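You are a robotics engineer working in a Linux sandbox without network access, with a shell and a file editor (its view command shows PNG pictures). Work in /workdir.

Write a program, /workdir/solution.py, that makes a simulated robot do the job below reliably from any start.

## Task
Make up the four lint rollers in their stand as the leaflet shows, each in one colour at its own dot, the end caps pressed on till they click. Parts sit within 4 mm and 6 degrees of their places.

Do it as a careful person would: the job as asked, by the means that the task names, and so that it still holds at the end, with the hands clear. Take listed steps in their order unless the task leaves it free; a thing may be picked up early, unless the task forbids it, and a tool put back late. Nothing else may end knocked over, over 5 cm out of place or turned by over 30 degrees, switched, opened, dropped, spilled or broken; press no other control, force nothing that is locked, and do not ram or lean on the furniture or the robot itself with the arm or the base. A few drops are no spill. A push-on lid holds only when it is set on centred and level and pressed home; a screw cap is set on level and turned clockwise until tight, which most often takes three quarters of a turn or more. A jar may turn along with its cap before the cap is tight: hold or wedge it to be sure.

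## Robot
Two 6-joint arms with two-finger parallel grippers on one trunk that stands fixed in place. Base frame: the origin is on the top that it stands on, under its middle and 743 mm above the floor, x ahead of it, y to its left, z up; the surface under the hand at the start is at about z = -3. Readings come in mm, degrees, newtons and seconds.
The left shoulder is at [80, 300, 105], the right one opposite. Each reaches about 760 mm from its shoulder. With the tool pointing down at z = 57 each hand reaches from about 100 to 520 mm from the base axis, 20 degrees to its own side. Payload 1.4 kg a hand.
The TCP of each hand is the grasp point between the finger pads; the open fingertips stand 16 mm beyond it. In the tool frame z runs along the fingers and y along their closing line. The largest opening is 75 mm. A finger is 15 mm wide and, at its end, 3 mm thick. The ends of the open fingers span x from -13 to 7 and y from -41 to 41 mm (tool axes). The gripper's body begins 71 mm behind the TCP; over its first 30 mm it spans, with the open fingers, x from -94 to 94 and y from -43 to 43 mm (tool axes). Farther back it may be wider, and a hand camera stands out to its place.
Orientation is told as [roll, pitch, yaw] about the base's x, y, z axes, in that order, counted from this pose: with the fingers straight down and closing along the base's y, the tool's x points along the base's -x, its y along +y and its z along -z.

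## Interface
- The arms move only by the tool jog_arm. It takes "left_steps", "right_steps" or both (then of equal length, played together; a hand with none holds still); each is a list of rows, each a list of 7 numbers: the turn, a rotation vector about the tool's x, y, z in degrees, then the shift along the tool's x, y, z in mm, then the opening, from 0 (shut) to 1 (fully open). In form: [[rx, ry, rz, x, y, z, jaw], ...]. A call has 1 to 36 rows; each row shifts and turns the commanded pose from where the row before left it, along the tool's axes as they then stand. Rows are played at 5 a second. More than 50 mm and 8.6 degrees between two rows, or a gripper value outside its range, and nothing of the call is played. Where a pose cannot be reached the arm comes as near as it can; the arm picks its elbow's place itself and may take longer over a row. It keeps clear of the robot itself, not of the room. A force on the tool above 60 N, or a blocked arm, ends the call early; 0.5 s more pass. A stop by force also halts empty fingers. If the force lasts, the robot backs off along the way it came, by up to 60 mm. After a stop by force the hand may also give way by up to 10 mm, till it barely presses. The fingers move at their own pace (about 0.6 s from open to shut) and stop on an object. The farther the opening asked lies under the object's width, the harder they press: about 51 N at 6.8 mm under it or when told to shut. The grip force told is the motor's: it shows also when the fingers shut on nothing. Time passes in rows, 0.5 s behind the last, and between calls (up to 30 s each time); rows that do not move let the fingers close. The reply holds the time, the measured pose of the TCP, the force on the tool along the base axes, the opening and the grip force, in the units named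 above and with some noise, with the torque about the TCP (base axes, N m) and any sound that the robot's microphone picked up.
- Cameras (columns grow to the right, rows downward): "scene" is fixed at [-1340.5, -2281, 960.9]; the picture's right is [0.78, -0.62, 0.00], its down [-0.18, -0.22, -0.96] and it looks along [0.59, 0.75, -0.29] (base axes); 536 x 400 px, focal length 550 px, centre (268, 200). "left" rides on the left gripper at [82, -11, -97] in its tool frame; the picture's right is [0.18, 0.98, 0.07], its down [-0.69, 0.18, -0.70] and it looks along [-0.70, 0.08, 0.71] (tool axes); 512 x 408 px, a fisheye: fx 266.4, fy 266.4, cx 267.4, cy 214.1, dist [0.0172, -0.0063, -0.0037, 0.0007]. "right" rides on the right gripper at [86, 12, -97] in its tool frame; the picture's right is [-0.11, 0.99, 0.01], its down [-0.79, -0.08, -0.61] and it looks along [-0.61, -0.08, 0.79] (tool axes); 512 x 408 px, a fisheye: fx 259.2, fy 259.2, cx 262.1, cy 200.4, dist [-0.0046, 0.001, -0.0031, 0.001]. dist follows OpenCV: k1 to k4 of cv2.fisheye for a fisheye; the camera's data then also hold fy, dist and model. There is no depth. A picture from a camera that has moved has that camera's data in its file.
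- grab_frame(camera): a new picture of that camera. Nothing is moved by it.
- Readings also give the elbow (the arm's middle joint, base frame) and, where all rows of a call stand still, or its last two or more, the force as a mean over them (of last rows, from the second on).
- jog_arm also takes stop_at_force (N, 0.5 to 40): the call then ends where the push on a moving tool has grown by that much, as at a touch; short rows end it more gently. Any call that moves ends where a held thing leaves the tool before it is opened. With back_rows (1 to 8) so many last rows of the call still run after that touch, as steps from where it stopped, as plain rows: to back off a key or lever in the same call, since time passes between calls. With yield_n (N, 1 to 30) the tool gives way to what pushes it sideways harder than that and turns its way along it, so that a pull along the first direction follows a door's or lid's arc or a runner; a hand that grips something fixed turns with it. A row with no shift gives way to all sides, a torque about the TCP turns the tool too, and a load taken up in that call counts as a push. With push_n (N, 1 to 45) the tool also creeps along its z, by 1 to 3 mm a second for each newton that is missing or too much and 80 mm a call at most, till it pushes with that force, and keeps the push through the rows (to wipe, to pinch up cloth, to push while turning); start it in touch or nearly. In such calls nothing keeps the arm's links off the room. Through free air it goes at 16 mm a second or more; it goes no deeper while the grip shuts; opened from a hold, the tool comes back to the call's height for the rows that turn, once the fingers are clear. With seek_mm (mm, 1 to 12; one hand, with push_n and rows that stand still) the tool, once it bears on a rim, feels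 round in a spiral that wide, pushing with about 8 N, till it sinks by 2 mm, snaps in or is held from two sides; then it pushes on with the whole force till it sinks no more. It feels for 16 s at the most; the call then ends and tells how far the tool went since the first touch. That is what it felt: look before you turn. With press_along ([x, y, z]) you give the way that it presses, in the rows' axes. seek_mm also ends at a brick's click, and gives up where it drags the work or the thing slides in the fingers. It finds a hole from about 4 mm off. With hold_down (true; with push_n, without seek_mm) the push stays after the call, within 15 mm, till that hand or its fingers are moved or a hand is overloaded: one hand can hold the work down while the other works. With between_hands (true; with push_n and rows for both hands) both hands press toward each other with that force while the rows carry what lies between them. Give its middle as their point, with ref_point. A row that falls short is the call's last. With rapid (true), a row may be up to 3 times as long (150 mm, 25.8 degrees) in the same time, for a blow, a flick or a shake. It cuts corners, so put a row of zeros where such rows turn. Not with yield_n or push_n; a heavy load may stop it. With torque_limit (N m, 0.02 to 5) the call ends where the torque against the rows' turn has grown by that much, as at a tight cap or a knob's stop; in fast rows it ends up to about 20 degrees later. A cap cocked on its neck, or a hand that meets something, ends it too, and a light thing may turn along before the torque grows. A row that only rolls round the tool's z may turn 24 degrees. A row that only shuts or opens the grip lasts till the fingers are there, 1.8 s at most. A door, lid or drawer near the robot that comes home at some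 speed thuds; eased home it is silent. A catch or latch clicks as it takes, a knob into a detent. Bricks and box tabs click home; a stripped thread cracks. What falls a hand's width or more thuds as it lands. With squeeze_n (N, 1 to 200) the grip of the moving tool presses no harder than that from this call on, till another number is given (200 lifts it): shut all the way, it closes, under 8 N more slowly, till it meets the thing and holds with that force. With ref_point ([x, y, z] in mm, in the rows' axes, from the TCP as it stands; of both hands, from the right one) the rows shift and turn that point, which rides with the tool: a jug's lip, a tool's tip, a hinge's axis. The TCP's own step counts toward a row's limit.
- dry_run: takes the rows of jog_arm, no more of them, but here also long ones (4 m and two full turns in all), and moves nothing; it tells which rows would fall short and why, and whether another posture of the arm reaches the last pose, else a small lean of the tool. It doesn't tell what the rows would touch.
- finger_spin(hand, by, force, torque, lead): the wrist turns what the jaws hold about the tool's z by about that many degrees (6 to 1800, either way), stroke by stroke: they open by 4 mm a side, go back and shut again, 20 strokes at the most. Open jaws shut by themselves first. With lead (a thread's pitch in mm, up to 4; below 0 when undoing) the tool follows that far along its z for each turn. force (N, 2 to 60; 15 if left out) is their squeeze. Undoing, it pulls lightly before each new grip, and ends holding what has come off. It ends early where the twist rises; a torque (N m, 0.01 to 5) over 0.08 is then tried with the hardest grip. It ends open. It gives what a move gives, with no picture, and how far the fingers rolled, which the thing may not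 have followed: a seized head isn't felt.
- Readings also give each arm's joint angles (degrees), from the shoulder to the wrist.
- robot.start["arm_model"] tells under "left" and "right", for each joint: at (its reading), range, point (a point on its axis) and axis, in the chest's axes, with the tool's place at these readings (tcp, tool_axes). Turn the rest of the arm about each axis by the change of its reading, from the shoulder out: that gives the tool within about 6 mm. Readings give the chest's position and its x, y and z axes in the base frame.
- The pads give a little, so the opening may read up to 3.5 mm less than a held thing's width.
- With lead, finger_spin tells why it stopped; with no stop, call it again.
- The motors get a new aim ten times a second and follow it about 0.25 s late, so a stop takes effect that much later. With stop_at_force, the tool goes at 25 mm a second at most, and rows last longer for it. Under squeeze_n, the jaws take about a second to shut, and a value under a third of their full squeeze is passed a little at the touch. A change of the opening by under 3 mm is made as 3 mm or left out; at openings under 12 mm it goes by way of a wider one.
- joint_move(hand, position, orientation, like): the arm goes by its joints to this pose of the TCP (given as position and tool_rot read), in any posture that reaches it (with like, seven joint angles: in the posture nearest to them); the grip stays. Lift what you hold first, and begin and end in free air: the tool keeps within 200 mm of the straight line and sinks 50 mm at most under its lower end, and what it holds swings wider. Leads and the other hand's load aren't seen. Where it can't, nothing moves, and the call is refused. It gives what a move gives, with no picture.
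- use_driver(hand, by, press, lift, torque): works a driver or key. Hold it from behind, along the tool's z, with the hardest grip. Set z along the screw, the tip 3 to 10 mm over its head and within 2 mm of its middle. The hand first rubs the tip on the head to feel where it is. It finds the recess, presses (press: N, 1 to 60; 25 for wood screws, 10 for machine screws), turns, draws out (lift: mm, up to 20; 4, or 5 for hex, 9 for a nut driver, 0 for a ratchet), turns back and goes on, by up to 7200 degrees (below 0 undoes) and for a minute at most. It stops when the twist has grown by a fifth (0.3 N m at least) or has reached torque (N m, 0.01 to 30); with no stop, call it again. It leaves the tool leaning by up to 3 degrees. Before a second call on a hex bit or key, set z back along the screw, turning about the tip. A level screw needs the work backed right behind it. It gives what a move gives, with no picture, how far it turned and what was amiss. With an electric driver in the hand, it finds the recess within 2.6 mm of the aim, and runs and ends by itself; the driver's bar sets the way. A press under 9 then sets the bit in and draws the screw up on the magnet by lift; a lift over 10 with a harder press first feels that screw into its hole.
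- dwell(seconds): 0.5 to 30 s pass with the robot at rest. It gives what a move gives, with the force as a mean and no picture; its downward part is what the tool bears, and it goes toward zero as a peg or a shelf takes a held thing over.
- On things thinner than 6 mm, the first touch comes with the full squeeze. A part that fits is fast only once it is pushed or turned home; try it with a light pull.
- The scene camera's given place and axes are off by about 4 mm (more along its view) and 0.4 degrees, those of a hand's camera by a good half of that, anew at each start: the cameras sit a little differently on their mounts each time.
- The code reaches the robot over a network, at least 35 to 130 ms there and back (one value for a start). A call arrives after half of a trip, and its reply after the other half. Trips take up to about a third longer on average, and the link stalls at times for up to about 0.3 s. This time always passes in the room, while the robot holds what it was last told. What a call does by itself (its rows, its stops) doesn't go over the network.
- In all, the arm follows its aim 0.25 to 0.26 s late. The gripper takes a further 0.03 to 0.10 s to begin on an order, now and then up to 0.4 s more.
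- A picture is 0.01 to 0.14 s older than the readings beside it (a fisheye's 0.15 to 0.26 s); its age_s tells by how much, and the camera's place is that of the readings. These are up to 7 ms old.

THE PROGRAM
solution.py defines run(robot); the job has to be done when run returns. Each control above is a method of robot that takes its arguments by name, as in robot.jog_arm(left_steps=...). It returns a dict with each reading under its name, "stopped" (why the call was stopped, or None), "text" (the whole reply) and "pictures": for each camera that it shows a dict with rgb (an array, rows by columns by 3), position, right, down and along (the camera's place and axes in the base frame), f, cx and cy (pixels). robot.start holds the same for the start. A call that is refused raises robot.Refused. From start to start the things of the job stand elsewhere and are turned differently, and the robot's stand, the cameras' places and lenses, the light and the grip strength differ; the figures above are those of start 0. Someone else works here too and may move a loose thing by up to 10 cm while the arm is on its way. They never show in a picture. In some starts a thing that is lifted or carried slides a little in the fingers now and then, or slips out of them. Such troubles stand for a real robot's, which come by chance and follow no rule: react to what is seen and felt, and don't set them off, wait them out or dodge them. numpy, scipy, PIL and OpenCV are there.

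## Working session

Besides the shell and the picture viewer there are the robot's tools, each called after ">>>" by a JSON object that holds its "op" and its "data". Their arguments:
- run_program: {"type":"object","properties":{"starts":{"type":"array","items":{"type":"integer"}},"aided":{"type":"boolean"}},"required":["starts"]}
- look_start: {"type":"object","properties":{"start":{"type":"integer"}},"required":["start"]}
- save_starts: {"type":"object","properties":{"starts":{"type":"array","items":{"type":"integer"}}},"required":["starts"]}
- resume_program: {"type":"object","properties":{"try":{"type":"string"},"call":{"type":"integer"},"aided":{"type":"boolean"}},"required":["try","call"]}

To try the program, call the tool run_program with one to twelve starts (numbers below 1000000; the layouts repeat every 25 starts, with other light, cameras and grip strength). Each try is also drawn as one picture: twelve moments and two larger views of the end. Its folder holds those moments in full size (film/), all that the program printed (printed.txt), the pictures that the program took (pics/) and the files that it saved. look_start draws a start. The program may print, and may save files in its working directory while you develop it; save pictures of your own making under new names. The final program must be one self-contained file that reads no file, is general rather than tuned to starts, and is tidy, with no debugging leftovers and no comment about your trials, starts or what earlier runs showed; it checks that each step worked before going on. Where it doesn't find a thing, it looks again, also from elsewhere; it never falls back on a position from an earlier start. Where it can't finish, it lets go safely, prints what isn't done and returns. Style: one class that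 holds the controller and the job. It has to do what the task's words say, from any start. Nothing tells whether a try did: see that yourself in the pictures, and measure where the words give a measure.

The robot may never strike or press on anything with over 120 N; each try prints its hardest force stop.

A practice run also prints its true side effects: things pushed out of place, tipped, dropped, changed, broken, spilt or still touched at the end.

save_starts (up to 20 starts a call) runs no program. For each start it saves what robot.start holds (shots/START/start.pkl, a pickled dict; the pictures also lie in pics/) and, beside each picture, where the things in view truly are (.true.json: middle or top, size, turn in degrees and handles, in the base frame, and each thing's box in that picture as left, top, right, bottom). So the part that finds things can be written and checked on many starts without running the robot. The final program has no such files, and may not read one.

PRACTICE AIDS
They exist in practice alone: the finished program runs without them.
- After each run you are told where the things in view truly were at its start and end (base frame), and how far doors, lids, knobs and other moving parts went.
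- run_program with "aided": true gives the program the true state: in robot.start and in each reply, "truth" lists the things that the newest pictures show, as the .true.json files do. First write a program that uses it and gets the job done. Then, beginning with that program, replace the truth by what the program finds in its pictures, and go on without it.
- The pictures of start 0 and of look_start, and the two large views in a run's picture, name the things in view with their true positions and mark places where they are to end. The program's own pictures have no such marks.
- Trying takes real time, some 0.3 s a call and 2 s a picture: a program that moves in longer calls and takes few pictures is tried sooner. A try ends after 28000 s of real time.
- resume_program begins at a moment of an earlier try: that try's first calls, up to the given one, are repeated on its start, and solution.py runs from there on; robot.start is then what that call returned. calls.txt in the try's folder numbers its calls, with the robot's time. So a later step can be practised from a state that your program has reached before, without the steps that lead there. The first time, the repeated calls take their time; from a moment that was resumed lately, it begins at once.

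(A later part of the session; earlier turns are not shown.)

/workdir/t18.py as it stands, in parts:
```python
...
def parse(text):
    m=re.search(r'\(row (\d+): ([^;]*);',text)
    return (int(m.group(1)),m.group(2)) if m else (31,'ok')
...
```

View /workdir/tmp/a.png

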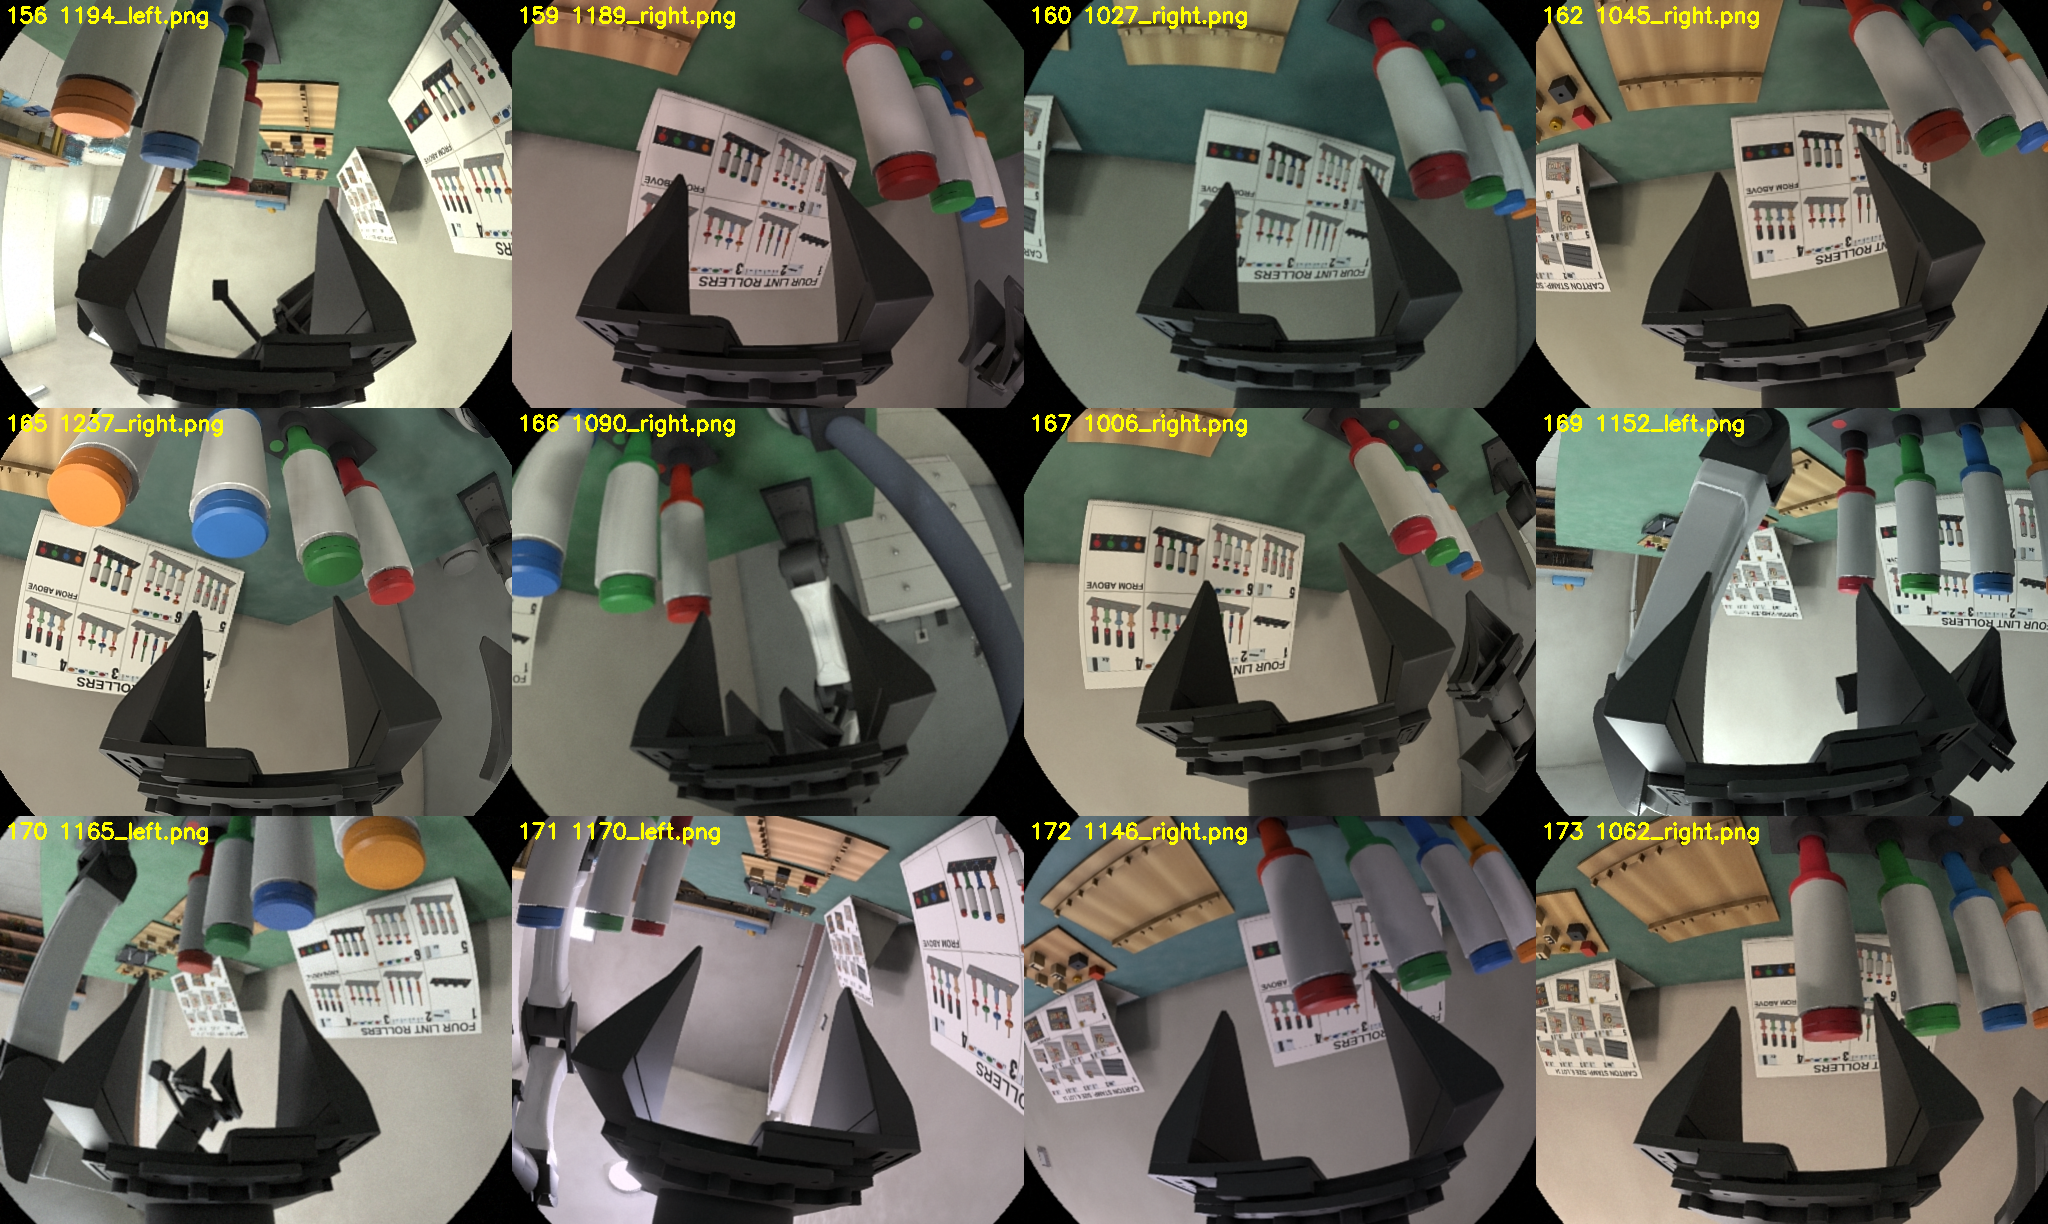

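View /workdir/runs/043_start171/film.png

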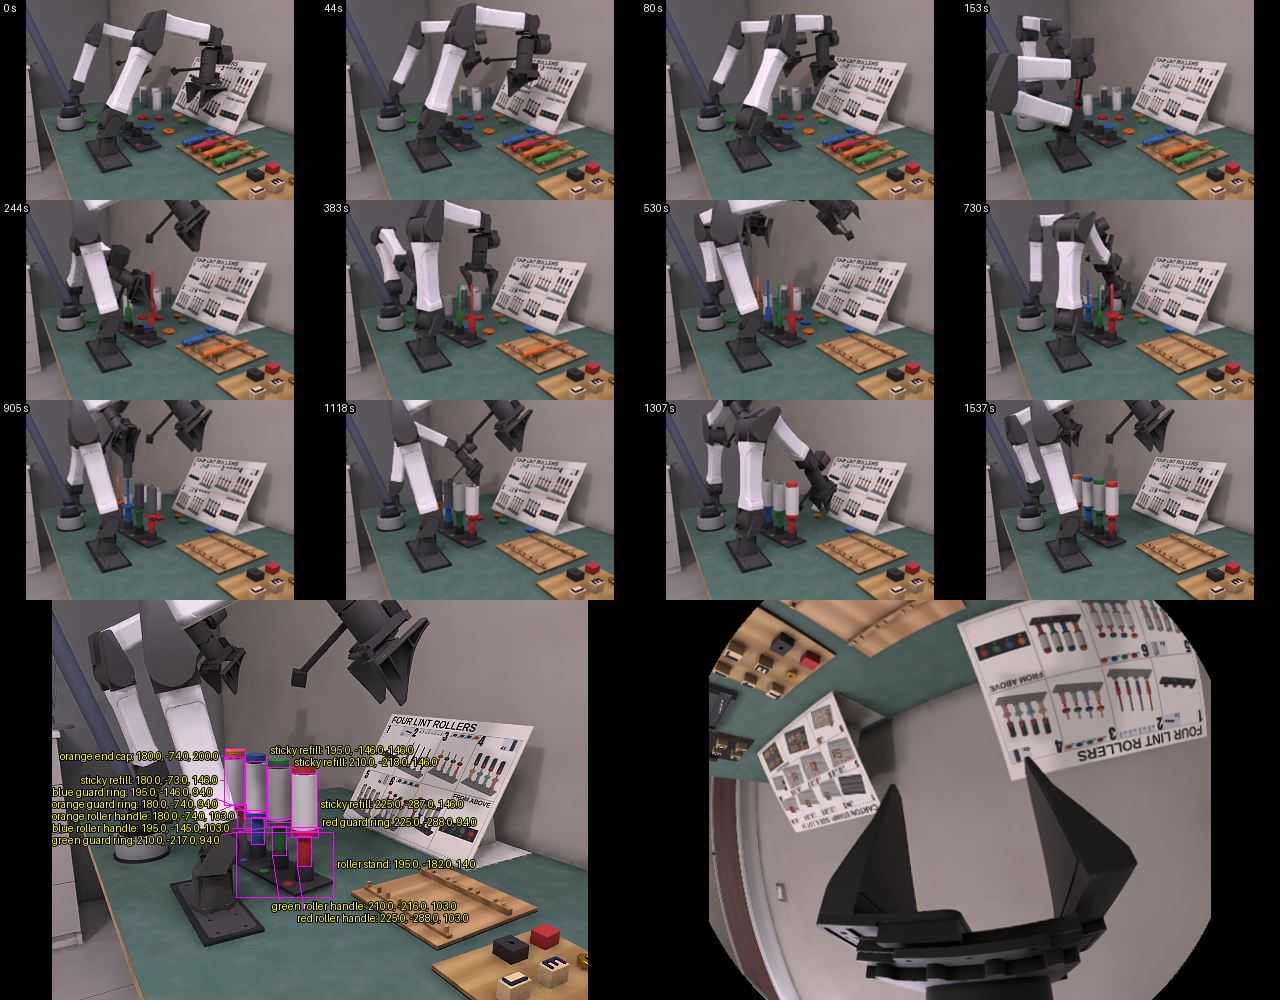

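```bash
cd /workdir && sed -n 1,40p solution.py; grep -n -E '^\s*#|  # ' solution.py | grep -v -- '-----' | cut -c1-150; python - <<'E'
import ast
t=ast.parse(open('/workdir/solution.py').read())
for n in ast.walk(t):
    if isinstance(n,ast.FunctionDef) and n.lineno<2060 and not 810<n.lineno<1160:
        d=ast.get_docstring(n)
        if d: print(n.name,':',' '.join(d.split()))
E
```

```text
"""Make up four lint rollers in their stand with a two-armed robot.

The order is the leaflet's: handles, guard rings, cores, refills, end caps.

The hand cameras first survey the bench. One Kalman filter then holds the poses of all parts together with the
errors of both arms, and every picture refines it by the outlines of the parts. Each part is looked at again before
it is taken, measured in the fingers, lined up over its seat with both cameras, lowered, and checked where it sits.

Lengths are in mm, angles in degrees and forces in newtons. A pose is a point p and a rotation matrix R.
"""
from itertools import pairwise, product
from types import SimpleNamespace as Record

import cv2
import numpy as np
from scipy.optimize import least_squares
from scipy.spatial import ConvexHull
from scipy.spatial.transform import Rotation

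# ---------------------------------------------------------------------------------------------------- geometry

X, Y, Z = np.eye(3)
DEGREE = np.pi / 180
TOOL_DOWN = np.diag([-1.0, 1.0, -1.0])


def length(v):
    return np.sqrt(np.sum(np.square(v), axis=-1))


def unit(v):
    return v / (length(v)[..., None] + 1e-12)


def turn(axis, degrees):
    """Rotation(s) about the x, y or z axis, which is given as 0, 1 or 2."""
    angle = np.radians(degrees)
    i, j = (axis + 1) % 3, (axis + 2) % 3
    R = np.zeros(np.shape(angle) + (3, 3))
    R[..., axis, axis] = 1
106:# An arm's errors: joint offsets, sag for each N m, backlash, the joints' play and the whole arm's stray, which differ
107:# with each posture, and the shift and turn of its camera's mount and of its base. The readings and commands are those
108:# of an arm without any.
117:# The arms' foot plates, the balls over them that the robot keeps each hand out of, and the camera mast between them.
125:# How far each joint stops short of its command: by friction, by friction for each N m, by sag for each N m, and anyway.
130:# The joints' motion that hardly moves the tool of a nearly straight arm, and so is poorly known from the tool's pose.
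133:# Corners of the convex pieces of a finger (y counts from its pad) and of the palm, in the tool frame.
141:# Balls (x, y, z, radius) that cover the links, each in the frame of its link.
284:# Sections (radius, height) of the parts, anticlockwise, for a kit of scale 1; the true scale is measured.
384:# How much it counts if a thing of one tint (rows) shows another (columns), as it may in gloss, shade or cast light.
775:# The filter holds both arms' errors, the bench's height, the kit's scale and then six values for each thing.
778:# How much a thing may shift and turn when it is brushed, by how it rests.
785:# For each kind of part, in the leaflet's order: the height of its seat, how far above that it starts to engage, how
786:# much lower it is surely in, how much higher it arrives, how well it has to be lined up, how far it may slide down by
787:# itself, how far the fingers back off from it, how hard they hold it and what it weighs.
800:# The forces with which a cap is pushed, one after the other, till it clicks.
803:# How much wider than a part the jaws open to take it and to leave it, how far from its column an arm can work, how
804:# high a part is lifted, how far a travelling arm likes to keep from things, and the width of the robot's workplace.
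807:# The merit above which a move is easy, and after how many setbacks or steps the job is given up.
810:# The first pictures: the arm's swing to its own side, the tool's reach and height, its tilt and its turn.
817:# Directions in the tool frame in which a hand camera sees past its own fingers.
turn : Rotation(s) about the x, y or z axis, which is given as 0, 1 or 2.
align : The smallest rotation that takes direction a to direction b.
frames_about : Rotations whose z is the axis, this many degrees apart; the first one's x leans toward a direction.
twist_map : Takes a small shift and turn of a frame, in the axes R, to the shift and turn of a point that rides on it.
eased : Shares of a way that is this many full steps long, with a gentle start and end.
tool_axes : Tool rotation(s) with a level closing line and the fingers raised from straight down toward the heading.
arm_chain : Joint points, joint axes, link frames and tool pose for one or many sets of joint angles.
joint_angles : Joint angles, with the elbow up, for one or many tool poses; NaN where a pose is out of reach.
joint_limits : The range of the true joint angles in which their readings are within the limits too.
joint_room : How far the joints stay from their limits; below zero where a posture can't be taken.
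arm_jacobian : Shift and turn of a point on the hand for one degree of each joint.
gravity_torques : The torque (N m) that the arm's own weight puts on each joint.
deflection : How far the commands have to lead the joints for the hand to push with a force at a point.
gripper_pieces : Corners of the gripper's convex pieces in the tool frame.
gripper_balls : Balls that cover the gripper and its camera in the tool frame; those of the fingers come last.
arm_balls : Centres (postures x balls x 3) and radii of the balls that cover an arm, from the shoulder out.
ball_gaps : For rows of points, the distance from each to the nearest ball of the same row.
body_gap : How far the hand stays from its own upper arm, the arms' feet and the mast, for rows of an arm's balls.
solids_of : The solids of revolution of a thing, each as its profile, its place in the thing's frame and its tint.
outline : Points, tangents and outward directions along the edges of a solid seen from eye, and which are creases.
hidden_by_solid : Which points a solid hides from the eye; all are given in the solid's frame.
hidden_by_piece : Which points a convex piece, grown by the margin, hides from the eye.
hidden_by_thing : Which points a thing hides from the eye; all are given in the thing's frame.
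project : Fisheye pixels of points that are given in the camera's frame.
on_level : Where the rays through these pixels meet the level plane at this height.
sample : The image's values at a row or a grid of pixels; zero outside of it.
develop : Balance a picture on the grey of the fingers, name each pixel's tint and mark where the room is seen. A palette holds a picture's colour cast and the bench's tone; those of earlier pictures steady this one's. In gloss or shade a colour is hard to tell from wood or the bench: the paints count it, the tints don't.
edge_candidates : For each outline point, the offsets along its normal of the likeliest edges, and how good they are.
own_paint : Which points of an outline, moved outward by the offsets, have the thing's own paint just inside.
lightness : How much lighter than the bench a thing is just inside its outline.
match_edges : The change, in standard deviations, that lays the outline best onto the edges, and each point's edge.
shows_hole : Whether a grid of pixels on a part's face has a dark spot that is enclosed on all sides.
round_blobs : The whole, roundish patches of each colour in a picture.
name_blob : Which kind of part a blob is, judged by its size on the bench, and where its middle lies; else None.
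gather_blobs : For each kind and colour, the groups of blobs that the pictures place alike, the best attested first.
row_of_dots : The four dots, in the order of the colours, that stand in the most even row of the right length; else None. Once their order along the row is known, one at an end may be out of sight.
plan_view : Pixels of the bench grid raised to this height, and where the picture shows them well.
without : A picture in which some cylinders (start, end, radius) and the fronts of some boxes count as not seen.
on_map : The values that a map of the bench has under some points.
tint_shares : For each cell at this height, the share of the pictures that show each tint there, and how many show it.
peaks : The cells at which a map of the bench has peaks of at least this height, the highest first.
tumbled_pose : Middle and axis of a coloured part that may lie any way near a start: it fills its paint in all the pictures.
lying_handle : Foot and direction of the patch that is most like a handle in a map of one colour's share; else None.
upright_tubes : Likely places of upright cores and refills, best first: their rims coincide when seen at their own height.
lying_tubes : Likely feet and directions of a core or refill that has fallen over, best first: grey patches of its size.
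leaflet_boxes : Boxes round the leaflets that lean back behind the work, from the straight edges where they meet the bench.
find_stand : Place the stand by its row of four dots; the sockets are on the side where its plate is wider.
evidence : Suppose a missing thing at a place, and tell by how much more than is needed its outline shows there.
confirm : Try a place for a missing thing, and keep it only if the pictures bear it out.
vacant : Whether a place lies in the robot's part of the bench and is taken by nothing that is known.
find_handles : Look for handles at the height at which they lie on their tray, and then on the bench.
find_upright_tubes : Look for cores and refills that stand, and take the clearest first.
find_fallen_tube : Look for a core or refill that lies where the bench was bare.
unexplained : The pictures without the things that are known.
home_in : Of the poses near a guess that single pictures suggest for a lying part, the one that fits them all best.
find_discs : Give rings and caps the places of their blobs. As they can look alike, the best attested go first.
top_side : The direction along a disc's axis that leads away from the face with the hole; zero if none is seen.
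find_tumbled : Look for a coloured part that may lean, lie on something, stand on its rim or be upside down.
find_missing : Search pictures for all things whose place isn't known; gives those that are found.
locate_missing : Find what is missing in some pictures, and measure it in each.
hulls : Cylinders (start, end, radius) that cover a thing.
tool_balls : Balls that cover an arm's gripper and what it holds, in the tool frame.
surroundings : What an arm has to keep clear of. At work its fingers may come up to the things that are named as near.
clearance : The least distance, for each posture, between an arm and its surroundings, itself included.
link_up : Any postures that lead from one end to the other through free air, found by two random trees; else None.
route : Postures that lead an arm to the goal by a short way that gives all things a wide berth; else None.
posture : The joint angles that an arm is believed to have truly.
anchor : Command an arm to where it is, so that its commanded pose is known. Where that is refused, the arm is adrift till it can be done, and what it learns of its lag holds only so long.
play : Send joint commands to an arm, as rows of steps of its tool that are rounded as the robot rounds them.
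drive : Follow true postures, with the commands ahead by the joints' lag, which is learnt in free air.
withdraw : Raise an arm clear of the work, on its own side.
edge_up : Raise a hand that is hemmed in, if that brings it no nearer to anything; else False.
travel : Take an arm to a posture through free air; if it has precedence, the other arm makes way where it must.
glide : Move the tool to a pose along a straight line.
settle : Bring the tool to a pose in free air and nudge it till a point of it is within the tolerance; else False.
viewpoint : Put a camera where it sees a point, and this deep below it, well and from the side of a direction.
survey : Picture the bench from above what may stand on it, and find the parts, the tray and the leaflets.
map_bench : Find the parts, the bare bench, the leaflets, the handles' tray and the trays of other work.
look_at : A studied picture of a place, from another side than an earlier picture; None if no camera gets a view.
follow_up : Look for what is missing in the last pictures, and from two more sides at each thing that shows there.
lose : Note that a thing is no longer where it was; the rollers' parts keep their places on a lost stand.
recheck : Look again for a thing that was missed. The stand and what it carries count as lost only if plainly gone.
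search : Find the things that have gone missing: where they were, round about there, and all over the bench.
roller : A handle and the parts on it; nothing for any other carrier.
seat : Where this kind of part belongs on the roller of a colour, and how far above that it starts to engage.
way_up : The direction from which a part comes to a seat.
bare_spots : Spots of the bench, the best first, that have this much room round each of some offsets from them.
spare_seats : Where a part can wait for another grip: a handle in a free socket, any other part standing on the bench. What isn't upright may also be laid on its side, by way of which a cap is turned over, or upside down.
grips : Ways to hold a part: tool poses in its frame, with its width there and how awkward each is. A stretch of the part where the fingers have met something else counts as more awkward.
rate : Merit and postures of candidate motions, each a row of points with one rotation; -inf if impossible.
approaches : Frames round a part's axis; the first has a level y, for an upright part across the arm's line of reach.
pickings : For each grip, the best way for an arm to take a part where it now rests; some may be taken by either end. Where there is little room, more directions are tried, with a shorter way in and a lower lift.
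placings : For each grip, the best way for an arm to bring a part to a seat and to leave it, backward or over its top. Where the hand can't go all the way down, the part slides the last bit by itself.
best_pressing : The arm and the way to press on a cap that load the wrist least and leave its joints room to push.
elbow_room : How far each socket is from the nearer of the arms' columns, for one or many poses of the stand.
dragged : The stand's pose(s) when it is dragged by a socket at one end: it swings about a point toward the other.
best_drag : The shift of a socket that gives the arms room, while the stand stays near its place and meets nothing.
best_pinching : The arm and the tool's rotation, in the stand's frame, with which to pinch a socket and drag the stand.
best_move : The best way to bring one of some like parts to a seat with one grip; None if there is none.
best_relay : The best move to a spare seat from which a part can go on toward its goal; None if there is none.
next_move : What to move next so that the rollers of these colours get their part of this kind.
clearing_move : A move that takes away a part that stands in the way of this one; None if there is none.
watch : Look with both cameras. For each thing's slot: True if one sees it, False if it is missing, else None.
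gaps_along : Postures on a leg, and by how much their clearance exceeds what is needed and what is wished for.
```

>>> {"op": "run_program", "data": {"starts": [175,176,177,179,180,182,183,186,188,189,193,199]}}

```text
start 175: the program ran to its end; ended at 1566 s after 1127 calls; force stops 0; side effects: none; picture: runs/044_start175/film.png
truly, at the start (base frame, mm): roller stand middle [207.0, -141.0, 19.0], turned -95.0 degrees; orange roller handle middle [309.0, -474.0, 24.0], turned -83.0 degrees; orange guard ring middle [286.0, -288.0, 3.0], turned -103.0 degrees; roller core middle [160.0, 175.0, 50.0], turned -33.0 degrees; sticky refill middle [407.0, 65.0, 50.0], turned -91.0 degrees; blue roller handle middle [295.0, -365.0, 24.0], turned -83.0 degrees; blue guard ring middle [304.0, -89.0, 3.0], turned -88.0 degrees; roller core middle [45.0, -92.0, 50.0], turned -146.0 degrees; sticky refill middle [330.0, 124.0, 50.0], turned -27.0 degrees; green roller handle middle [317.0, -530.0, 24.0], turned -82.0 degrees; green guard ring middle [329.0, -20.0, 3.0], turned -76.0 degrees; roller core middle [348.0, 273.0, 50.0], turned -107.0 degrees; sticky refill middle [560.0, 207.0, 50.0], turned 123.0 degrees; red roller handle middle [302.0, -420.0, 24.0], turned -83.0 degrees; red guard ring middle [339.0, -188.0, 3.0], turned 18.0 degrees; roller core middle [268.0, 118.0, 50.0], turned -21.0 degrees
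truly, at the end (base frame, mm): roller stand middle [207.0, -142.0, 19.0], turned -95.0 degrees; orange roller handle middle [226.0, -20.0, 120.0], turned -39.0 degrees; orange guard ring middle [226.0, -20.0, 110.0], turned -63.0 degrees; sticky refill middle [205.0, -265.0, 168.0], turned -133.0 degrees; blue roller handle middle [219.0, -102.0, 120.0], turned -78.0 degrees; blue guard ring middle [220.0, -101.0, 110.0], turned -179.0 degrees; roller core middle [225.0, -19.0, 168.0], turned 144.0 degrees; sticky refill middle [212.0, -185.0, 168.0], turned -72.0 degrees; green roller handle middle [212.0, -184.0, 120.0], turned -11.0 degrees; green guard ring middle [212.0, -185.0, 110.0], turned 51.0 degrees; sticky refill middle [226.0, -20.0, 168.0], turned 69.0 degrees; red roller handle middle [206.0, -266.0, 120.0], turned -55.0 degrees; red guard ring middle [206.0, -266.0, 110.0], turned -44.0 degrees; roller core middle [219.0, -102.0, 168.0], turned -88.0 degrees; sticky refill middle [220.0, -102.0, 168.0], turned -93.0 degrees; orange end cap middle [226.0, -20.0, 230.0], turned -162.0 degrees
Setback: the green ring is not where it was
All four rollers are made up.

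start 176: the program ran to its end; ended at 1307 s after 992 calls; force stops 0; side effects: none; picture: runs/044_start176/film.png
truly, at the start (base frame, mm): roller stand middle [211.0, -31.0, 20.0], turned 89.0 degrees; orange roller handle middle [286.0, -417.0, 25.0], turned -92.0 degrees; orange guard ring middle [316.0, -201.0, 4.0], turned -111.0 degrees; roller core middle [529.0, 203.0, 51.0], turned 5.0 degrees; sticky refill middle [341.0, 130.0, 51.0], turned 90.0 degrees; blue roller handle middle [291.0, -307.0, 25.0], turned -92.0 degrees; blue guard ring middle [363.0, -31.0, 4.0], turned -93.0 degrees; roller core middle [150.0, 241.0, 51.0], turned -60.0 degrees; sticky refill middle [277.0, 287.0, 51.0], turned 62.0 degrees; green roller handle middle [283.0, -470.0, 25.0], turned -92.0 degrees; green guard ring middle [339.0, 53.0, 4.0], turned -103.0 degrees; roller core middle [322.0, 214.0, 51.0], turned -91.0 degrees; sticky refill middle [391.0, 368.0, 51.0], turned -40.0 degrees; red roller handle middle [288.0, -362.0, 25.0], turned -92.0 degrees; red guard ring middle [343.0, -118.0, 4.0], turned -30.0 degrees; roller core middle [109.0, -55.0, 51.0], turned 135.0 degrees
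truly, at the end (base frame, mm): roller stand middle [211.0, -31.0, 20.0], turned 89.0 degrees; orange roller handle middle [200.0, -155.0, 120.0], turned -51.0 degrees; orange guard ring middle [201.0, -155.0, 110.0], turned -89.0 degrees; sticky refill middle [202.0, -72.0, 168.0], turned 56.0 degrees; blue roller handle middle [202.0, -72.0, 120.0], turned -49.0 degrees; blue guard ring middle [202.0, -72.0, 110.0], turned -133.0 degrees; sticky refill middle [199.0, -153.0, 168.0], turned 59.0 degrees; green roller handle middle [203.0, 11.0, 120.0], turned -34.0 degrees; green guard ring middle [203.0, 11.0, 110.0], turned -164.0 degrees; sticky refill middle [206.0, 92.0, 168.0], turned -105.0 degrees; red roller handle middle [205.0, 93.0, 120.0], turned -3.0 degrees; red guard ring middle [205.0, 92.0, 110.0], turned -8.0 degrees; sticky refill middle [204.0, 10.0, 168.0], turned 138.0 degrees; orange end cap middle [200.0, -155.0, 231.0], turned 60.0 degrees; blue end cap middle [202.0, -72.0, 231.0], turned 43.0 degrees; green end cap middle [203.0, 10.0, 231.0], turned -168.0 degrees
All four rollers are made up.

start 177: the program ran to its end; ended at 1392 s after 1051 calls; force stops 0; side effects: none; picture: runs/044_start177/film.png
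truly, at the start (base frame, mm): roller stand middle [275.0, -114.0, 20.0], turned -90.0 degrees; orange roller handle middle [353.0, -448.0, 25.0], turned -88.0 degrees; orange guard ring middle [374.0, -225.0, 4.0], turned -131.0 degrees; roller core middle [343.0, 268.0, 51.0], turned 156.0 degrees; sticky refill middle [391.0, 21.0, 51.0], turned -76.0 degrees; blue roller handle middle [349.0, -340.0, 25.0], turned -87.0 degrees; blue guard ring middle [376.0, -59.0, 4.0], turned -91.0 degrees; roller core middle [229.0, 131.0, 51.0], turned 161.0 degrees; sticky refill middle [204.0, 229.0, 51.0], turned 93.0 degrees; green roller handle middle [356.0, -503.0, 25.0], turned -87.0 degrees; green guard ring middle [390.0, 126.0, 4.0], turned -176.0 degrees; roller core middle [407.0, 190.0, 51.0], turned -82.0 degrees; sticky refill middle [490.0, 188.0, 51.0], turned 61.0 degrees; red roller handle middle [351.0, -393.0, 25.0], turned -88.0 degrees; red guard ring middle [392.0, -145.0, 4.0], turned -97.0 degrees; roller core middle [270.0, 200.0, 51.0], turned 175.0 degrees
truly, at the end (base frame, mm): roller stand middle [275.0, -114.0, 20.0], turned -90.0 degrees; orange roller handle middle [283.0, 8.0, 120.0], turned -64.0 degrees; orange guard ring middle [283.0, 8.0, 110.0], turned 13.0 degrees; roller core middle [283.0, -237.0, 167.0], turned 94.0 degrees; sticky refill middle [282.0, -237.0, 167.0], turned -127.0 degrees; blue roller handle middle [283.0, -74.0, 120.0], turned -17.0 degrees; blue guard ring middle [283.0, -74.0, 110.0], turned 174.0 degrees; sticky refill middle [283.0, -155.0, 167.0], turned 19.0 degrees; green roller handle middle [283.0, -155.0, 120.0], turned -75.0 degrees; green guard ring middle [284.0, -155.0, 110.0], turned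 124.0 degrees; sticky refill middle [283.0, -74.0, 167.0], turned 19.0 degrees; red roller handle middle [284.0, -237.0, 120.0], turned -50.0 degrees; red guard ring middle [284.0, -237.0, 110.0], turned -157.0 degrees; roller core middle [282.0, 8.0, 167.0], turned 143.0 degrees; sticky refill middle [282.0, 8.0, 167.0], turned 4.0 degrees; orange end cap middle [283.0, 8.0, 229.0], turned -123.0 degrees
All four rollers are made up.

start 179: the program ran to its end; ended at 1257 s after 964 calls; force stops 0; side effects: none; picture: runs/044_start179/film.png
truly, at the start (base frame, mm): roller stand middle [279.0, -98.0, 17.0], turned -93.0 degrees; orange roller handle middle [345.0, -414.0, 22.0], turned -89.0 degrees; orange guard ring middle [362.0, -228.0, 2.0], turned -94.0 degrees; roller core middle [418.0, 96.0, 46.0], turned -6.0 degrees; sticky refill middle [84.0, 81.0, 46.0], turned -43.0 degrees; blue roller handle middle [342.0, -312.0, 22.0], turned -88.0 degrees; blue guard ring middle [130.0, -48.0, 2.0], turned 93.0 degrees; roller core middle [347.0, 289.0, 46.0], turned -72.0 degrees; sticky refill middle [121.0, 185.0, 46.0], turned 134.0 degrees; green roller handle middle [343.0, -475.0, 22.0], turned -95.0 degrees; green guard ring middle [223.0, 155.0, 2.0], turned 165.0 degrees; roller core middle [676.0, 122.0, 46.0], turned -134.0 degrees; sticky refill middle [503.0, 159.0, 46.0], turned 79.0 degrees; red roller handle middle [343.0, -364.0, 22.0], turned -89.0 degrees; red guard ring middle [391.0, -58.0, 2.0], turned -129.0 degrees; roller core middle [314.0, 221.0, 46.0], turned -59.0 degrees
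truly, at the end (base frame, mm): roller stand middle [279.0, -98.0, 17.0], turned -93.0 degrees; orange roller handle middle [294.0, 16.0, 111.0], turned -68.0 degrees; orange guard ring middle [294.0, 16.0, 102.0], turned -44.0 degrees; sticky refill middle [294.0, 16.0, 156.0], turned 31.0 degrees; blue roller handle middle [289.0, -60.0, 111.0], turned -65.0 degrees; blue guard ring middle [290.0, -61.0, 102.0], turned 2.0 degrees; sticky refill middle [280.0, -214.0, 156.0], turned 60.0 degrees; green roller handle middle [285.0, -137.0, 111.0], turned -96.0 degrees; green guard ring middle [285.0, -138.0, 102.0], turned 111.0 degrees; sticky refill middle [284.0, -139.0, 156.0], turned 34.0 degrees; red roller handle middle [280.0, -214.0, 111.0], turned -91.0 degrees; red guard ring middle [280.0, -214.0, 102.0], turned 148.0 degrees; sticky refill middle [290.0, -60.0, 156.0], turned -72.0 degrees; orange end cap middle [294.0, 16.0, 214.0], turned -97.0 degrees; blue end cap middle [289.0, -60.0, 214.0], turned 99.0 degrees; green end cap middle [285.0, -137.0, 214.0], turned 55.0 degrees
Setback: the blue cap is not where it was
All four rollers are made up.

start 180: the program ran to its end; ended at 1324 s after 961 calls; force stops 0; side effects: none; picture: runs/044_start180/film.png
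truly, at the start (base frame, mm): roller stand middle [260.0, -114.0, 15.0], turned -90.0 degrees; orange roller handle middle [274.0, -436.0, 20.0], turned -98.0 degrees; orange guard ring middle [355.0, -211.0, 1.0], turned 30.0 degrees; roller core middle [306.0, 292.0, 43.0], turned 123.0 degrees; sticky refill middle [584.0, 199.0, 43.0], turned -175.0 degrees; blue roller handle middle [288.0, -340.0, 20.0], turned -98.0 degrees; blue guard ring middle [377.0, -58.0, 1.0], turned -132.0 degrees; roller core middle [439.0, 339.0, 43.0], turned -80.0 degrees; sticky refill middle [385.0, 239.0, 43.0], turned 39.0 degrees; green roller handle middle [267.0, -487.0, 20.0], turned -98.0 degrees; green guard ring middle [485.0, 255.0, 1.0], turned 164.0 degrees; sticky refill middle [445.0, 132.0, 43.0], turned -17.0 degrees; red roller handle middle [281.0, -388.0, 20.0], turned -98.0 degrees; red guard ring middle [381.0, -140.0, 1.0], turned -87.0 degrees; roller core middle [196.0, 123.0, 43.0], turned -22.0 degrees; sticky refill middle [289.0, 123.0, 43.0], turned -111.0 degrees
truly, at the end (base frame, mm): roller stand middle [260.0, -114.0, 15.0], turned -90.0 degrees; orange roller handle middle [268.0, -3.0, 105.0], turned -21.0 degrees; orange guard ring middle [268.0, -4.0, 97.0], turned 79.0 degrees; sticky refill middle [267.0, -78.0, 149.0], turned 125.0 degrees; blue roller handle middle [268.0, -78.0, 105.0], turned -69.0 degrees; blue guard ring middle [268.0, -78.0, 97.0], turned -141.0 degrees; sticky refill middle [267.0, -152.0, 149.0], turned -15.0 degrees; green roller handle middle [267.0, -152.0, 105.0], turned -86.0 degrees; green guard ring middle [268.0, -152.0, 97.0], turned 43.0 degrees; sticky refill middle [267.0, -226.0, 149.0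], turned -34.0 degrees; red roller handle middle [267.0, -226.0, 105.0], turned -114.0 degrees; red guard ring middle [267.0, -226.0, 97.0], turned -133.0 degrees; sticky refill middle [268.0, -4.0, 149.0], turned -129.0 degrees; orange end cap middle [268.0, -3.0, 205.0], turned 80.0 degrees; blue end cap middle [268.0, -78.0, 205.0], turned -175.0 degrees; green end cap middle [267.0, -152.0, 205.0], turned 118.0 degrees
All four rollers are made up.

start 182: the program ran to its end; ended at 1448 s after 1071 calls; force stops 0; side effects: none; picture: runs/044_start182/film.png
truly, at the start (base frame, mm): roller stand middle [199.0, -76.0, 12.0], turned 124.0 degrees; orange roller handle middle [396.0, -379.0, 16.0], turned -80.0 degrees; orange guard ring middle [388.0, -200.0, -2.0], turned -70.0 degrees; roller core middle [156.0, 161.0, 39.0], turned -86.0 degrees; sticky refill middle [368.0, 47.0, 39.0], turned 53.0 degrees; blue roller handle middle [380.0, -285.0, 16.0], turned -80.0 degrees; blue guard ring middle [376.0, -50.0, -2.0], turned -101.0 degrees; roller core middle [274.0, 285.0, 39.0], turned -37.0 degrees; sticky refill middle [593.0, 188.0, 39.0], turned 165.0 degrees; green roller handle middle [404.0, -425.0, 16.0], turned -80.0 degrees; green guard ring middle [304.0, 158.0, -2.0], turned -30.0 degrees; roller core middle [141.0, 230.0, 39.0], turned 4.0 degrees; sticky refill middle [476.0, 193.0, 39.0], turned -65.0 degrees; red roller handle middle [388.0, -332.0, 16.0], turned -80.0 degrees; red guard ring middle [394.0, -132.0, -2.0], turned 65.0 degrees; roller core middle [514.0, 277.0, 39.0], turned 66.0 degrees
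truly, at the end (base frame, mm): roller stand middle [199.0, -76.0, 12.0], turned 124.0 degrees; orange roller handle middle [253.0, -170.0, 100.0], turned -74.0 degrees; orange guard ring middle [252.0, -170.0, 91.0], turned -56.0 degrees; sticky refill middle [213.0, -111.0, 142.0], turned 53.0 degrees; blue roller handle middle [213.0, -110.0, 100.0], turned -56.0 degrees; blue guard ring middle [213.0, -110.0, 91.0], turned -139.0 degrees; sticky refill middle [132.0, 8.0, 142.0], turned 112.0 degrees; green roller handle middle [173.0, -51.0, 100.0], turned -45.0 degrees; green guard ring middle [172.0, -51.0, 91.0], turned -50.0 degrees; sticky refill middle [172.0, -51.0, 142.0], turned -122.0 degrees; red roller handle middle [133.0, 10.0, 100.0], turned 15.0 degrees; red guard ring middle [133.0, 9.0, 91.0], turned 43.0 degrees; sticky refill middle [252.0, -170.0, 142.0], turned -38.0 degrees; orange end cap middle [253.0, -170.0, 196.0], turned 42.0 degrees; blue end cap middle [213.0, -110.0, 196.0], turned 167.0 degrees; green end cap middle [173.0, -51.0, 196.0], turned 161.0 degrees
Setback: the red handle is not where it was
Setback: the hand does not get to the red handle
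Setback: the red handle is not where it was
Setback: the orange cap is not where it was
All four rollers are made up.

start 183: the program ran to its end; ended at 1315 s after 967 calls; force stops 0; side effects: none; picture: runs/044_start183/film.png
truly, at the start (base frame, mm): roller stand middle [279.0, -134.0, 17.0], turned -95.0 degrees; orange roller handle middle [282.0, -474.0, 21.0], turned -91.0 degrees; orange guard ring middle [359.0, -248.0, 1.0], turned -123.0 degrees; roller core middle [461.0, 64.0, 46.0], turned 95.0 degrees; sticky refill middle [133.0, -137.0, 47.0], turned -148.0 degrees; blue roller handle middle [284.0, -368.0, 21.0], turned -91.0 degrees; roller core middle [446.0, 131.0, 46.0], turned 73.0 degrees; sticky refill middle [547.0, 202.0, 47.0], turned 74.0 degrees; green roller handle middle [281.0, -525.0, 21.0], turned -91.0 degrees; green guard ring middle [348.0, 131.0, 1.0], turned 36.0 degrees; roller core middle [389.0, -86.0, 46.0], turned -37.0 degrees; sticky refill middle [546.0, 99.0, 47.0], turned -110.0 degrees; red roller handle middle [283.0, -422.0, 21.0], turned -91.0 degrees; red guard ring middle [399.0, -184.0, 1.0], turned -102.0 degrees; roller core middle [286.0, 207.0, 46.0], turned 15.0 degrees; sticky refill middle [625.0, 95.0, 47.0], turned -63.0 degrees
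truly, at the end (base frame, mm): roller stand middle [279.0, -134.0, 17.0], turned -95.0 degrees; orange roller handle middle [298.0, -18.0, 113.0], turned -12.0 degrees; orange guard ring middle [298.0, -18.0, 103.0], turned -158.0 degrees; roller core middle [283.0, -173.0, 158.0], turned 13.0 degrees; sticky refill middle [276.0, -252.0, 158.0], turned -150.0 degrees; blue roller handle middle [291.0, -96.0, 113.0], turned -25.0 degrees; blue guard ring middle [291.0, -96.0, 103.0], turned -92.0 degrees; sticky refill middle [299.0, -18.0, 158.0], turned 34.0 degrees; green roller handle middle [283.0, -174.0, 113.0], turned -38.0 degrees; green guard ring middle [284.0, -174.0, 103.0], turned 13.0 degrees; sticky refill middle [283.0, -174.0, 158.0], turned -153.0 degrees; red roller handle middle [276.0, -252.0, 113.0], turned -38.0 degrees; red guard ring middle [276.0, -252.0, 103.0], turned -149.0 degrees; sticky refill middle [290.0, -96.0, 158.0], turned -111.0 degrees; orange end cap middle [298.0, -18.0, 218.0], turned 130.0 degrees; blue end cap middle [290.0, -96.0, 218.0], turned 15.0 degrees
All four rollers are made up.

start 186: the program ran to its end; ended at 1446 s after 1065 calls; force stops 0; side effects: none; picture: runs/044_start186/film.png
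truly, at the start (base frame, mm): roller stand middle [249.0, -116.0, 18.0], turned -96.0 degrees; orange roller handle middle [328.0, -454.0, 23.0], turned -89.0 degrees; orange guard ring middle [88.0, -65.0, 2.0], turned -153.0 degrees; roller core middle [338.0, 133.0, 49.0], turned 170.0 degrees; sticky refill middle [335.0, 322.0, 49.0], turned -72.0 degrees; blue roller handle middle [328.0, -343.0, 23.0], turned -90.0 degrees; blue guard ring middle [120.0, 40.0, 2.0], turned 176.0 degrees; roller core middle [356.0, 186.0, 49.0], turned -76.0 degrees; sticky refill middle [523.0, 253.0, 49.0], turned 3.0 degrees; green roller handle middle [329.0, -508.0, 23.0], turned -90.0 degrees; green guard ring middle [508.0, 84.0, 2.0], turned -84.0 degrees; roller core middle [278.0, 101.0, 49.0], turned 141.0 degrees; sticky refill middle [508.0, 160.0, 49.0], turned 135.0 degrees; red roller handle middle [328.0, -399.0, 23.0], turned -89.0 degrees; red guard ring middle [382.0, -183.0, 2.0], turned -66.0 degrees; roller core middle [190.0, 214.0, 49.0], turned 123.0 degrees
truly, at the end (base frame, mm): roller stand middle [249.0, -116.0, 18.0], turned -96.0 degrees; orange roller handle middle [270.0, 6.0, 118.0], turned -33.0 degrees; orange guard ring middle [270.0, 6.0, 108.0], turned 114.0 degrees; sticky refill middle [270.0, 5.0, 166.0], turned -112.0 degrees; blue roller handle middle [262.0, -76.0, 118.0], turned -87.0 degrees; blue guard ring middle [262.0, -76.0, 108.0], turned -115.0 degrees; sticky refill middle [253.0, -158.0, 166.0], turned -62.0 degrees; green roller handle middle [253.0, -157.0, 118.0], turned -84.0 degrees; green guard ring middle [254.0, -157.0, 108.0], turned -119.0 degrees; sticky refill middle [262.0, -76.0, 166.0], turned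 85.0 degrees; red roller handle middle [245.0, -239.0, 118.0], turned -101.0 degrees; red guard ring middle [246.0, -239.0, 108.0], turned -96.0 degrees; sticky refill middle [245.0, -238.0, 166.0], turned -73.0 degrees; orange end cap middle [270.0, 6.0, 228.0], turned -109.0 degrees; blue end cap middle [262.0, -76.0, 228.0], turned -118.0 degrees; green end cap middle [253.0, -157.0, 228.0], turned -89.0 degrees
All four rollers are made up.

start 188: the program ran to its end; ended at 1656 s after 1127 calls; force stops 0; side effects: none; picture: runs/044_start188/film.png
truly, at the start (base frame, mm): roller stand middle [180.0, -80.0, 17.0], turned 118.0 degrees; orange roller handle middle [316.0, -437.0, 21.0], turned -88.0 degrees; orange guard ring middle [378.0, -234.0, 2.0], turned -72.0 degrees; roller core middle [427.0, 87.0, 46.0], turned 28.0 degrees; sticky refill middle [418.0, 272.0, 46.0], turned -23.0 degrees; blue roller handle middle [313.0, -336.0, 21.0], turned -88.0 degrees; blue guard ring middle [363.0, -88.0, 2.0], turned -87.0 degrees; roller core middle [315.0, 111.0, 46.0], turned 34.0 degrees; sticky refill middle [581.0, 206.0, 46.0], turned -179.0 degrees; green roller handle middle [318.0, -489.0, 21.0], turned -88.0 degrees; green guard ring middle [348.0, 22.0, 2.0], turned -53.0 degrees; roller core middle [251.0, 113.0, 46.0], turned 22.0 degrees; sticky refill middle [385.0, 199.0, 46.0], turned 175.0 degrees; red roller handle middle [314.0, -386.0, 21.0], turned -88.0 degrees; red guard ring middle [342.0, -159.0, 2.0], turned -110.0 degrees; roller core middle [259.0, 190.0, 46.0], turned -15.0 degrees
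truly, at the end (base frame, mm): roller stand middle [180.0, -80.0, 17.0], turned 118.0 degrees; orange roller handle middle [227.0, -186.0, 111.0], turned 15.0 degrees; orange guard ring middle [227.0, -186.0, 102.0], turned -61.0 degrees; sticky refill middle [191.0, -118.0, 156.0], turned -72.0 degrees; blue roller handle middle [191.0, -117.0, 111.0], turned -63.0 degrees; blue guard ring middle [192.0, -117.0, 102.0], turned -119.0 degrees; sticky refill middle [155.0, -50.0, 156.0], turned 114.0 degrees; green roller handle middle [155.0, -49.0, 111.0], turned -57.0 degrees; green guard ring middle [156.0, -49.0, 102.0], turned -78.0 degrees; sticky refill middle [227.0, -184.0, 156.0], turned 178.0 degrees; red roller handle middle [119.0, 19.0, 111.0], turned -15.0 degrees; red guard ring middle [119.0, 20.0, 102.0], turned -131.0 degrees; sticky refill middle [120.0, 20.0, 156.0], turned 173.0 degrees; orange end cap middle [227.0, -186.0, 214.0], turned 86.0 degrees; blue end cap middle [191.0, -117.0, 214.0], turned 166.0 degrees; green end cap middle [155.0, -49.0, 214.0], turned 87.0 degrees
Setback: stopped in row 4 (left hand): the held thing left the tool; the commanded pose is now the measured one
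Setback: stopped in row 7 (left hand): the held thing left the tool; the commanded pose is now the measured one
All four rollers are made up.

start 189: the program ran to its end; ended at 1482 s after 1073 calls; force stops 0; side effects: none; picture: runs/044_start189/film.png
truly, at the start (base frame, mm): roller stand middle [251.0, -141.0, 19.0], turned -89.0 degrees; orange roller handle middle [387.0, -437.0, 23.0], turned -82.0 degrees; orange guard ring middle [357.0, -256.0, 3.0], turned 167.0 degrees; roller core middle [250.0, 225.0, 48.0], turned 146.0 degrees; sticky refill middle [462.0, 190.0, 48.0], turned -105.0 degrees; blue roller handle middle [372.0, -332.0, 23.0], turned -82.0 degrees; blue guard ring middle [360.0, -88.0, 3.0], turned -71.0 degrees; roller core middle [163.0, 162.0, 48.0], turned -156.0 degrees; sticky refill middle [318.0, 90.0, 48.0], turned 163.0 degrees; green roller handle middle [394.0, -487.0, 23.0], turned -82.0 degrees; green guard ring middle [374.0, 214.0, 3.0], turned 61.0 degrees; roller core middle [553.0, 114.0, 48.0], turned 141.0 degrees; sticky refill middle [380.0, -17.0, 48.0], turned -99.0 degrees; red roller handle middle [385.0, -395.0, 23.0], turned -89.0 degrees; red guard ring middle [111.0, 67.0, 3.0], turned -119.0 degrees; roller core middle [136.0, -30.0, 48.0], turned 28.0 degrees
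truly, at the end (base frame, mm): roller stand middle [251.0, -141.0, 19.0], turned -89.0 degrees; orange roller handle middle [256.0, -23.0, 114.0], turned -60.0 degrees; orange guard ring middle [256.0, -24.0, 104.0], turned 148.0 degrees; sticky refill middle [260.0, -180.0, 159.0], turned -166.0 degrees; blue roller handle middle [258.0, -101.0, 114.0], turned -84.0 degrees; blue guard ring middle [257.0, -102.0, 104.0], turned -82.0 degrees; sticky refill middle [257.0, -24.0, 159.0], turned 144.0 degrees; green roller handle middle [260.0, -179.0, 114.0], turned -90.0 degrees; green guard ring middle [259.0, -180.0, 104.0], turned 40.0 degrees; sticky refill middle [262.0, -258.0, 159.0], turned -154.0 degrees; red roller handle middle [262.0, -258.0, 114.0], turned -9.0 degrees; red guard ring middle [261.0, -258.0, 104.0], turned 151.0 degrees; sticky refill middle [258.0, -103.0, 159.0], turned -16.0 degrees; orange end cap middle [256.0, -23.0, 218.0], turned 178.0 degrees; blue end cap middle [258.0, -101.0, 218.0], turned 67.0 degrees; green end cap middle [260.0, -179.0, 218.0], turned 165.0 degrees
Setback: the red ring is not where it was
All four rollers are made up.

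start 193: the program ran to its end; ended at 1604 s after 1190 calls; force stops 0; side effects: none; picture: runs/044_start193/film.png
truly, at the start (base frame, mm): roller stand middle [198.0, -112.0, 16.0], turned -96.0 degrees; orange roller handle middle [309.0, -459.0, 21.0], turned -95.0 degrees; orange guard ring middle [352.0, -233.0, 1.0], turned -100.0 degrees; roller core middle [313.0, 177.0, 46.0], turned 56.0 degrees; sticky refill middle [426.0, -5.0, 46.0], turned 31.0 degrees; blue roller handle middle [319.0, -354.0, 21.0], turned -95.0 degrees; blue guard ring middle [345.0, -72.0, 1.0], turned -74.0 degrees; roller core middle [112.0, 64.0, 46.0], turned 157.0 degrees; sticky refill middle [458.0, 201.0, 46.0], turned -91.0 degrees; green roller handle middle [305.0, -511.0, 21.0], turned -95.0 degrees; green guard ring middle [355.0, 95.0, 1.0], turned -97.0 degrees; roller core middle [239.0, 180.0, 46.0], turned 88.0 degrees; sticky refill middle [406.0, 242.0, 46.0], turned -100.0 degrees; red roller handle middle [314.0, -406.0, 21.0], turned -95.0 degrees; red guard ring middle [362.0, -164.0, 1.0], turned -104.0 degrees; roller core middle [146.0, 245.0, 46.0], turned 126.0 degrees
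truly, at the end (base frame, mm): roller stand middle [198.0, -112.0, 16.0], turned -96.0 degrees; orange roller handle middle [218.0, 5.0, 112.0], turned -32.0 degrees; orange guard ring middle [219.0, 5.0, 103.0], turned -89.0 degrees; roller core middle [201.0, -151.0, 158.0], turned 30.0 degrees; sticky refill middle [218.0, 6.0, 158.0], turned 3.0 degrees; blue roller handle middle [210.0, -73.0, 112.0], turned -83.0 degrees; blue guard ring middle [210.0, -74.0, 103.0], turned -76.0 degrees; roller core middle [210.0, -73.0, 158.0], turned 148.0 degrees; sticky refill middle [201.0, -151.0, 158.0], turned -150.0 degrees; green roller handle middle [202.0, -152.0, 112.0], turned -38.0 degrees; green guard ring middle [201.0, -151.0, 103.0], turned -145.0 degrees; sticky refill middle [192.0, -229.0, 158.0], turned -169.0 degrees; red roller handle middle [193.0, -230.0, 112.0], turned 2.0 degrees; red guard ring middle [194.0, -230.0, 103.0], turned -126.0 degrees; sticky refill middle [209.0, -73.0, 158.0], turned 39.0 degrees; orange end cap middle [218.0, 5.0, 218.0], turned 57.0 degrees
Setback: stopped in row 8 (right hand): the held thing left the tool; the commanded pose is now the measured one
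Setback: stopped in row 8 (right hand): the held thing left the tool; the commanded pose is now the measured one
Setback: the right arm was held up on its way
Setback: stopped in row 7 (right hand): the held thing left the tool; the commanded pose is now the measured one
Setback: the green cap is not where it was
All four rollers are made up.

start 199: the program ran to its end; ended at 1543 s after 1092 calls; force stops 0; side effects: none; picture: runs/044_start199/film.png
truly, at the start (base frame, mm): roller stand middle [172.0, -4.0, 21.0], turned 105.0 degrees; orange roller handle middle [381.0, -329.0, 25.0], turned -88.0 degrees; orange guard ring middle [338.0, -137.0, 5.0], turned 177.0 degrees; roller core middle [199.0, 240.0, 51.0], turned 118.0 degrees; sticky refill middle [474.0, 221.0, 51.0], turned -86.0 degrees; blue roller handle middle [377.0, -221.0, 25.0], turned -88.0 degrees; blue guard ring middle [346.0, 100.0, 5.0], turned -159.0 degrees; roller core middle [389.0, 213.0, 51.0], turned -137.0 degrees; sticky refill middle [552.0, 244.0, 51.0], turned 78.0 degrees; green roller handle middle [383.0, -381.0, 25.0], turned -88.0 degrees; green guard ring middle [652.0, 252.0, 5.0], turned -40.0 degrees; roller core middle [145.0, 340.0, 51.0], turned -61.0 degrees; sticky refill middle [365.0, 396.0, 51.0], turned 148.0 degrees; red roller handle middle [379.0, -275.0, 25.0], turned -88.0 degrees; red guard ring middle [376.0, -32.0, 5.0], turned -95.0 degrees; roller core middle [304.0, 219.0, 51.0], turned -84.0 degrees
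truly, at the end (base frame, mm): roller stand middle [173.0, -3.0, 21.0], turned 105.0 degrees; orange roller handle middle [196.0, -122.0, 119.0], turned -75.0 degrees; orange guard ring middle [196.0, -122.0, 109.0], turned -160.0 degrees; sticky refill middle [134.0, 112.0, 166.0], turned -145.0 degrees; blue roller handle middle [175.0, -44.0, 119.0], turned -52.0 degrees; blue guard ring middle [175.0, -44.0, 109.0], turned 171.0 degrees; roller core middle [175.0, -44.0, 166.0], turned -177.0 degrees; sticky refill middle [196.0, -121.0, 166.0], turned -21.0 degrees; green roller handle middle [154.0, 34.0, 119.0], turned -43.0 degrees; green guard ring middle [155.0, 34.0, 109.0], turned -102.0 degrees; sticky refill middle [175.0, -44.0, 166.0], turned 69.0 degrees; red roller handle middle [133.0, 112.0, 119.0], turned 6.0 degrees; red guard ring middle [134.0, 112.0, 109.0], turned -107.0 degrees; roller core middle [154.0, 35.0, 166.0], turned -162.0 degrees; sticky refill middle [155.0, 34.0, 166.0], turned -81.0 degrees; orange end cap middle [196.0, -122.0, 227.0], turned 68.0 degrees
Setback: the green cap is not where it was
All four rollers are made up.
```

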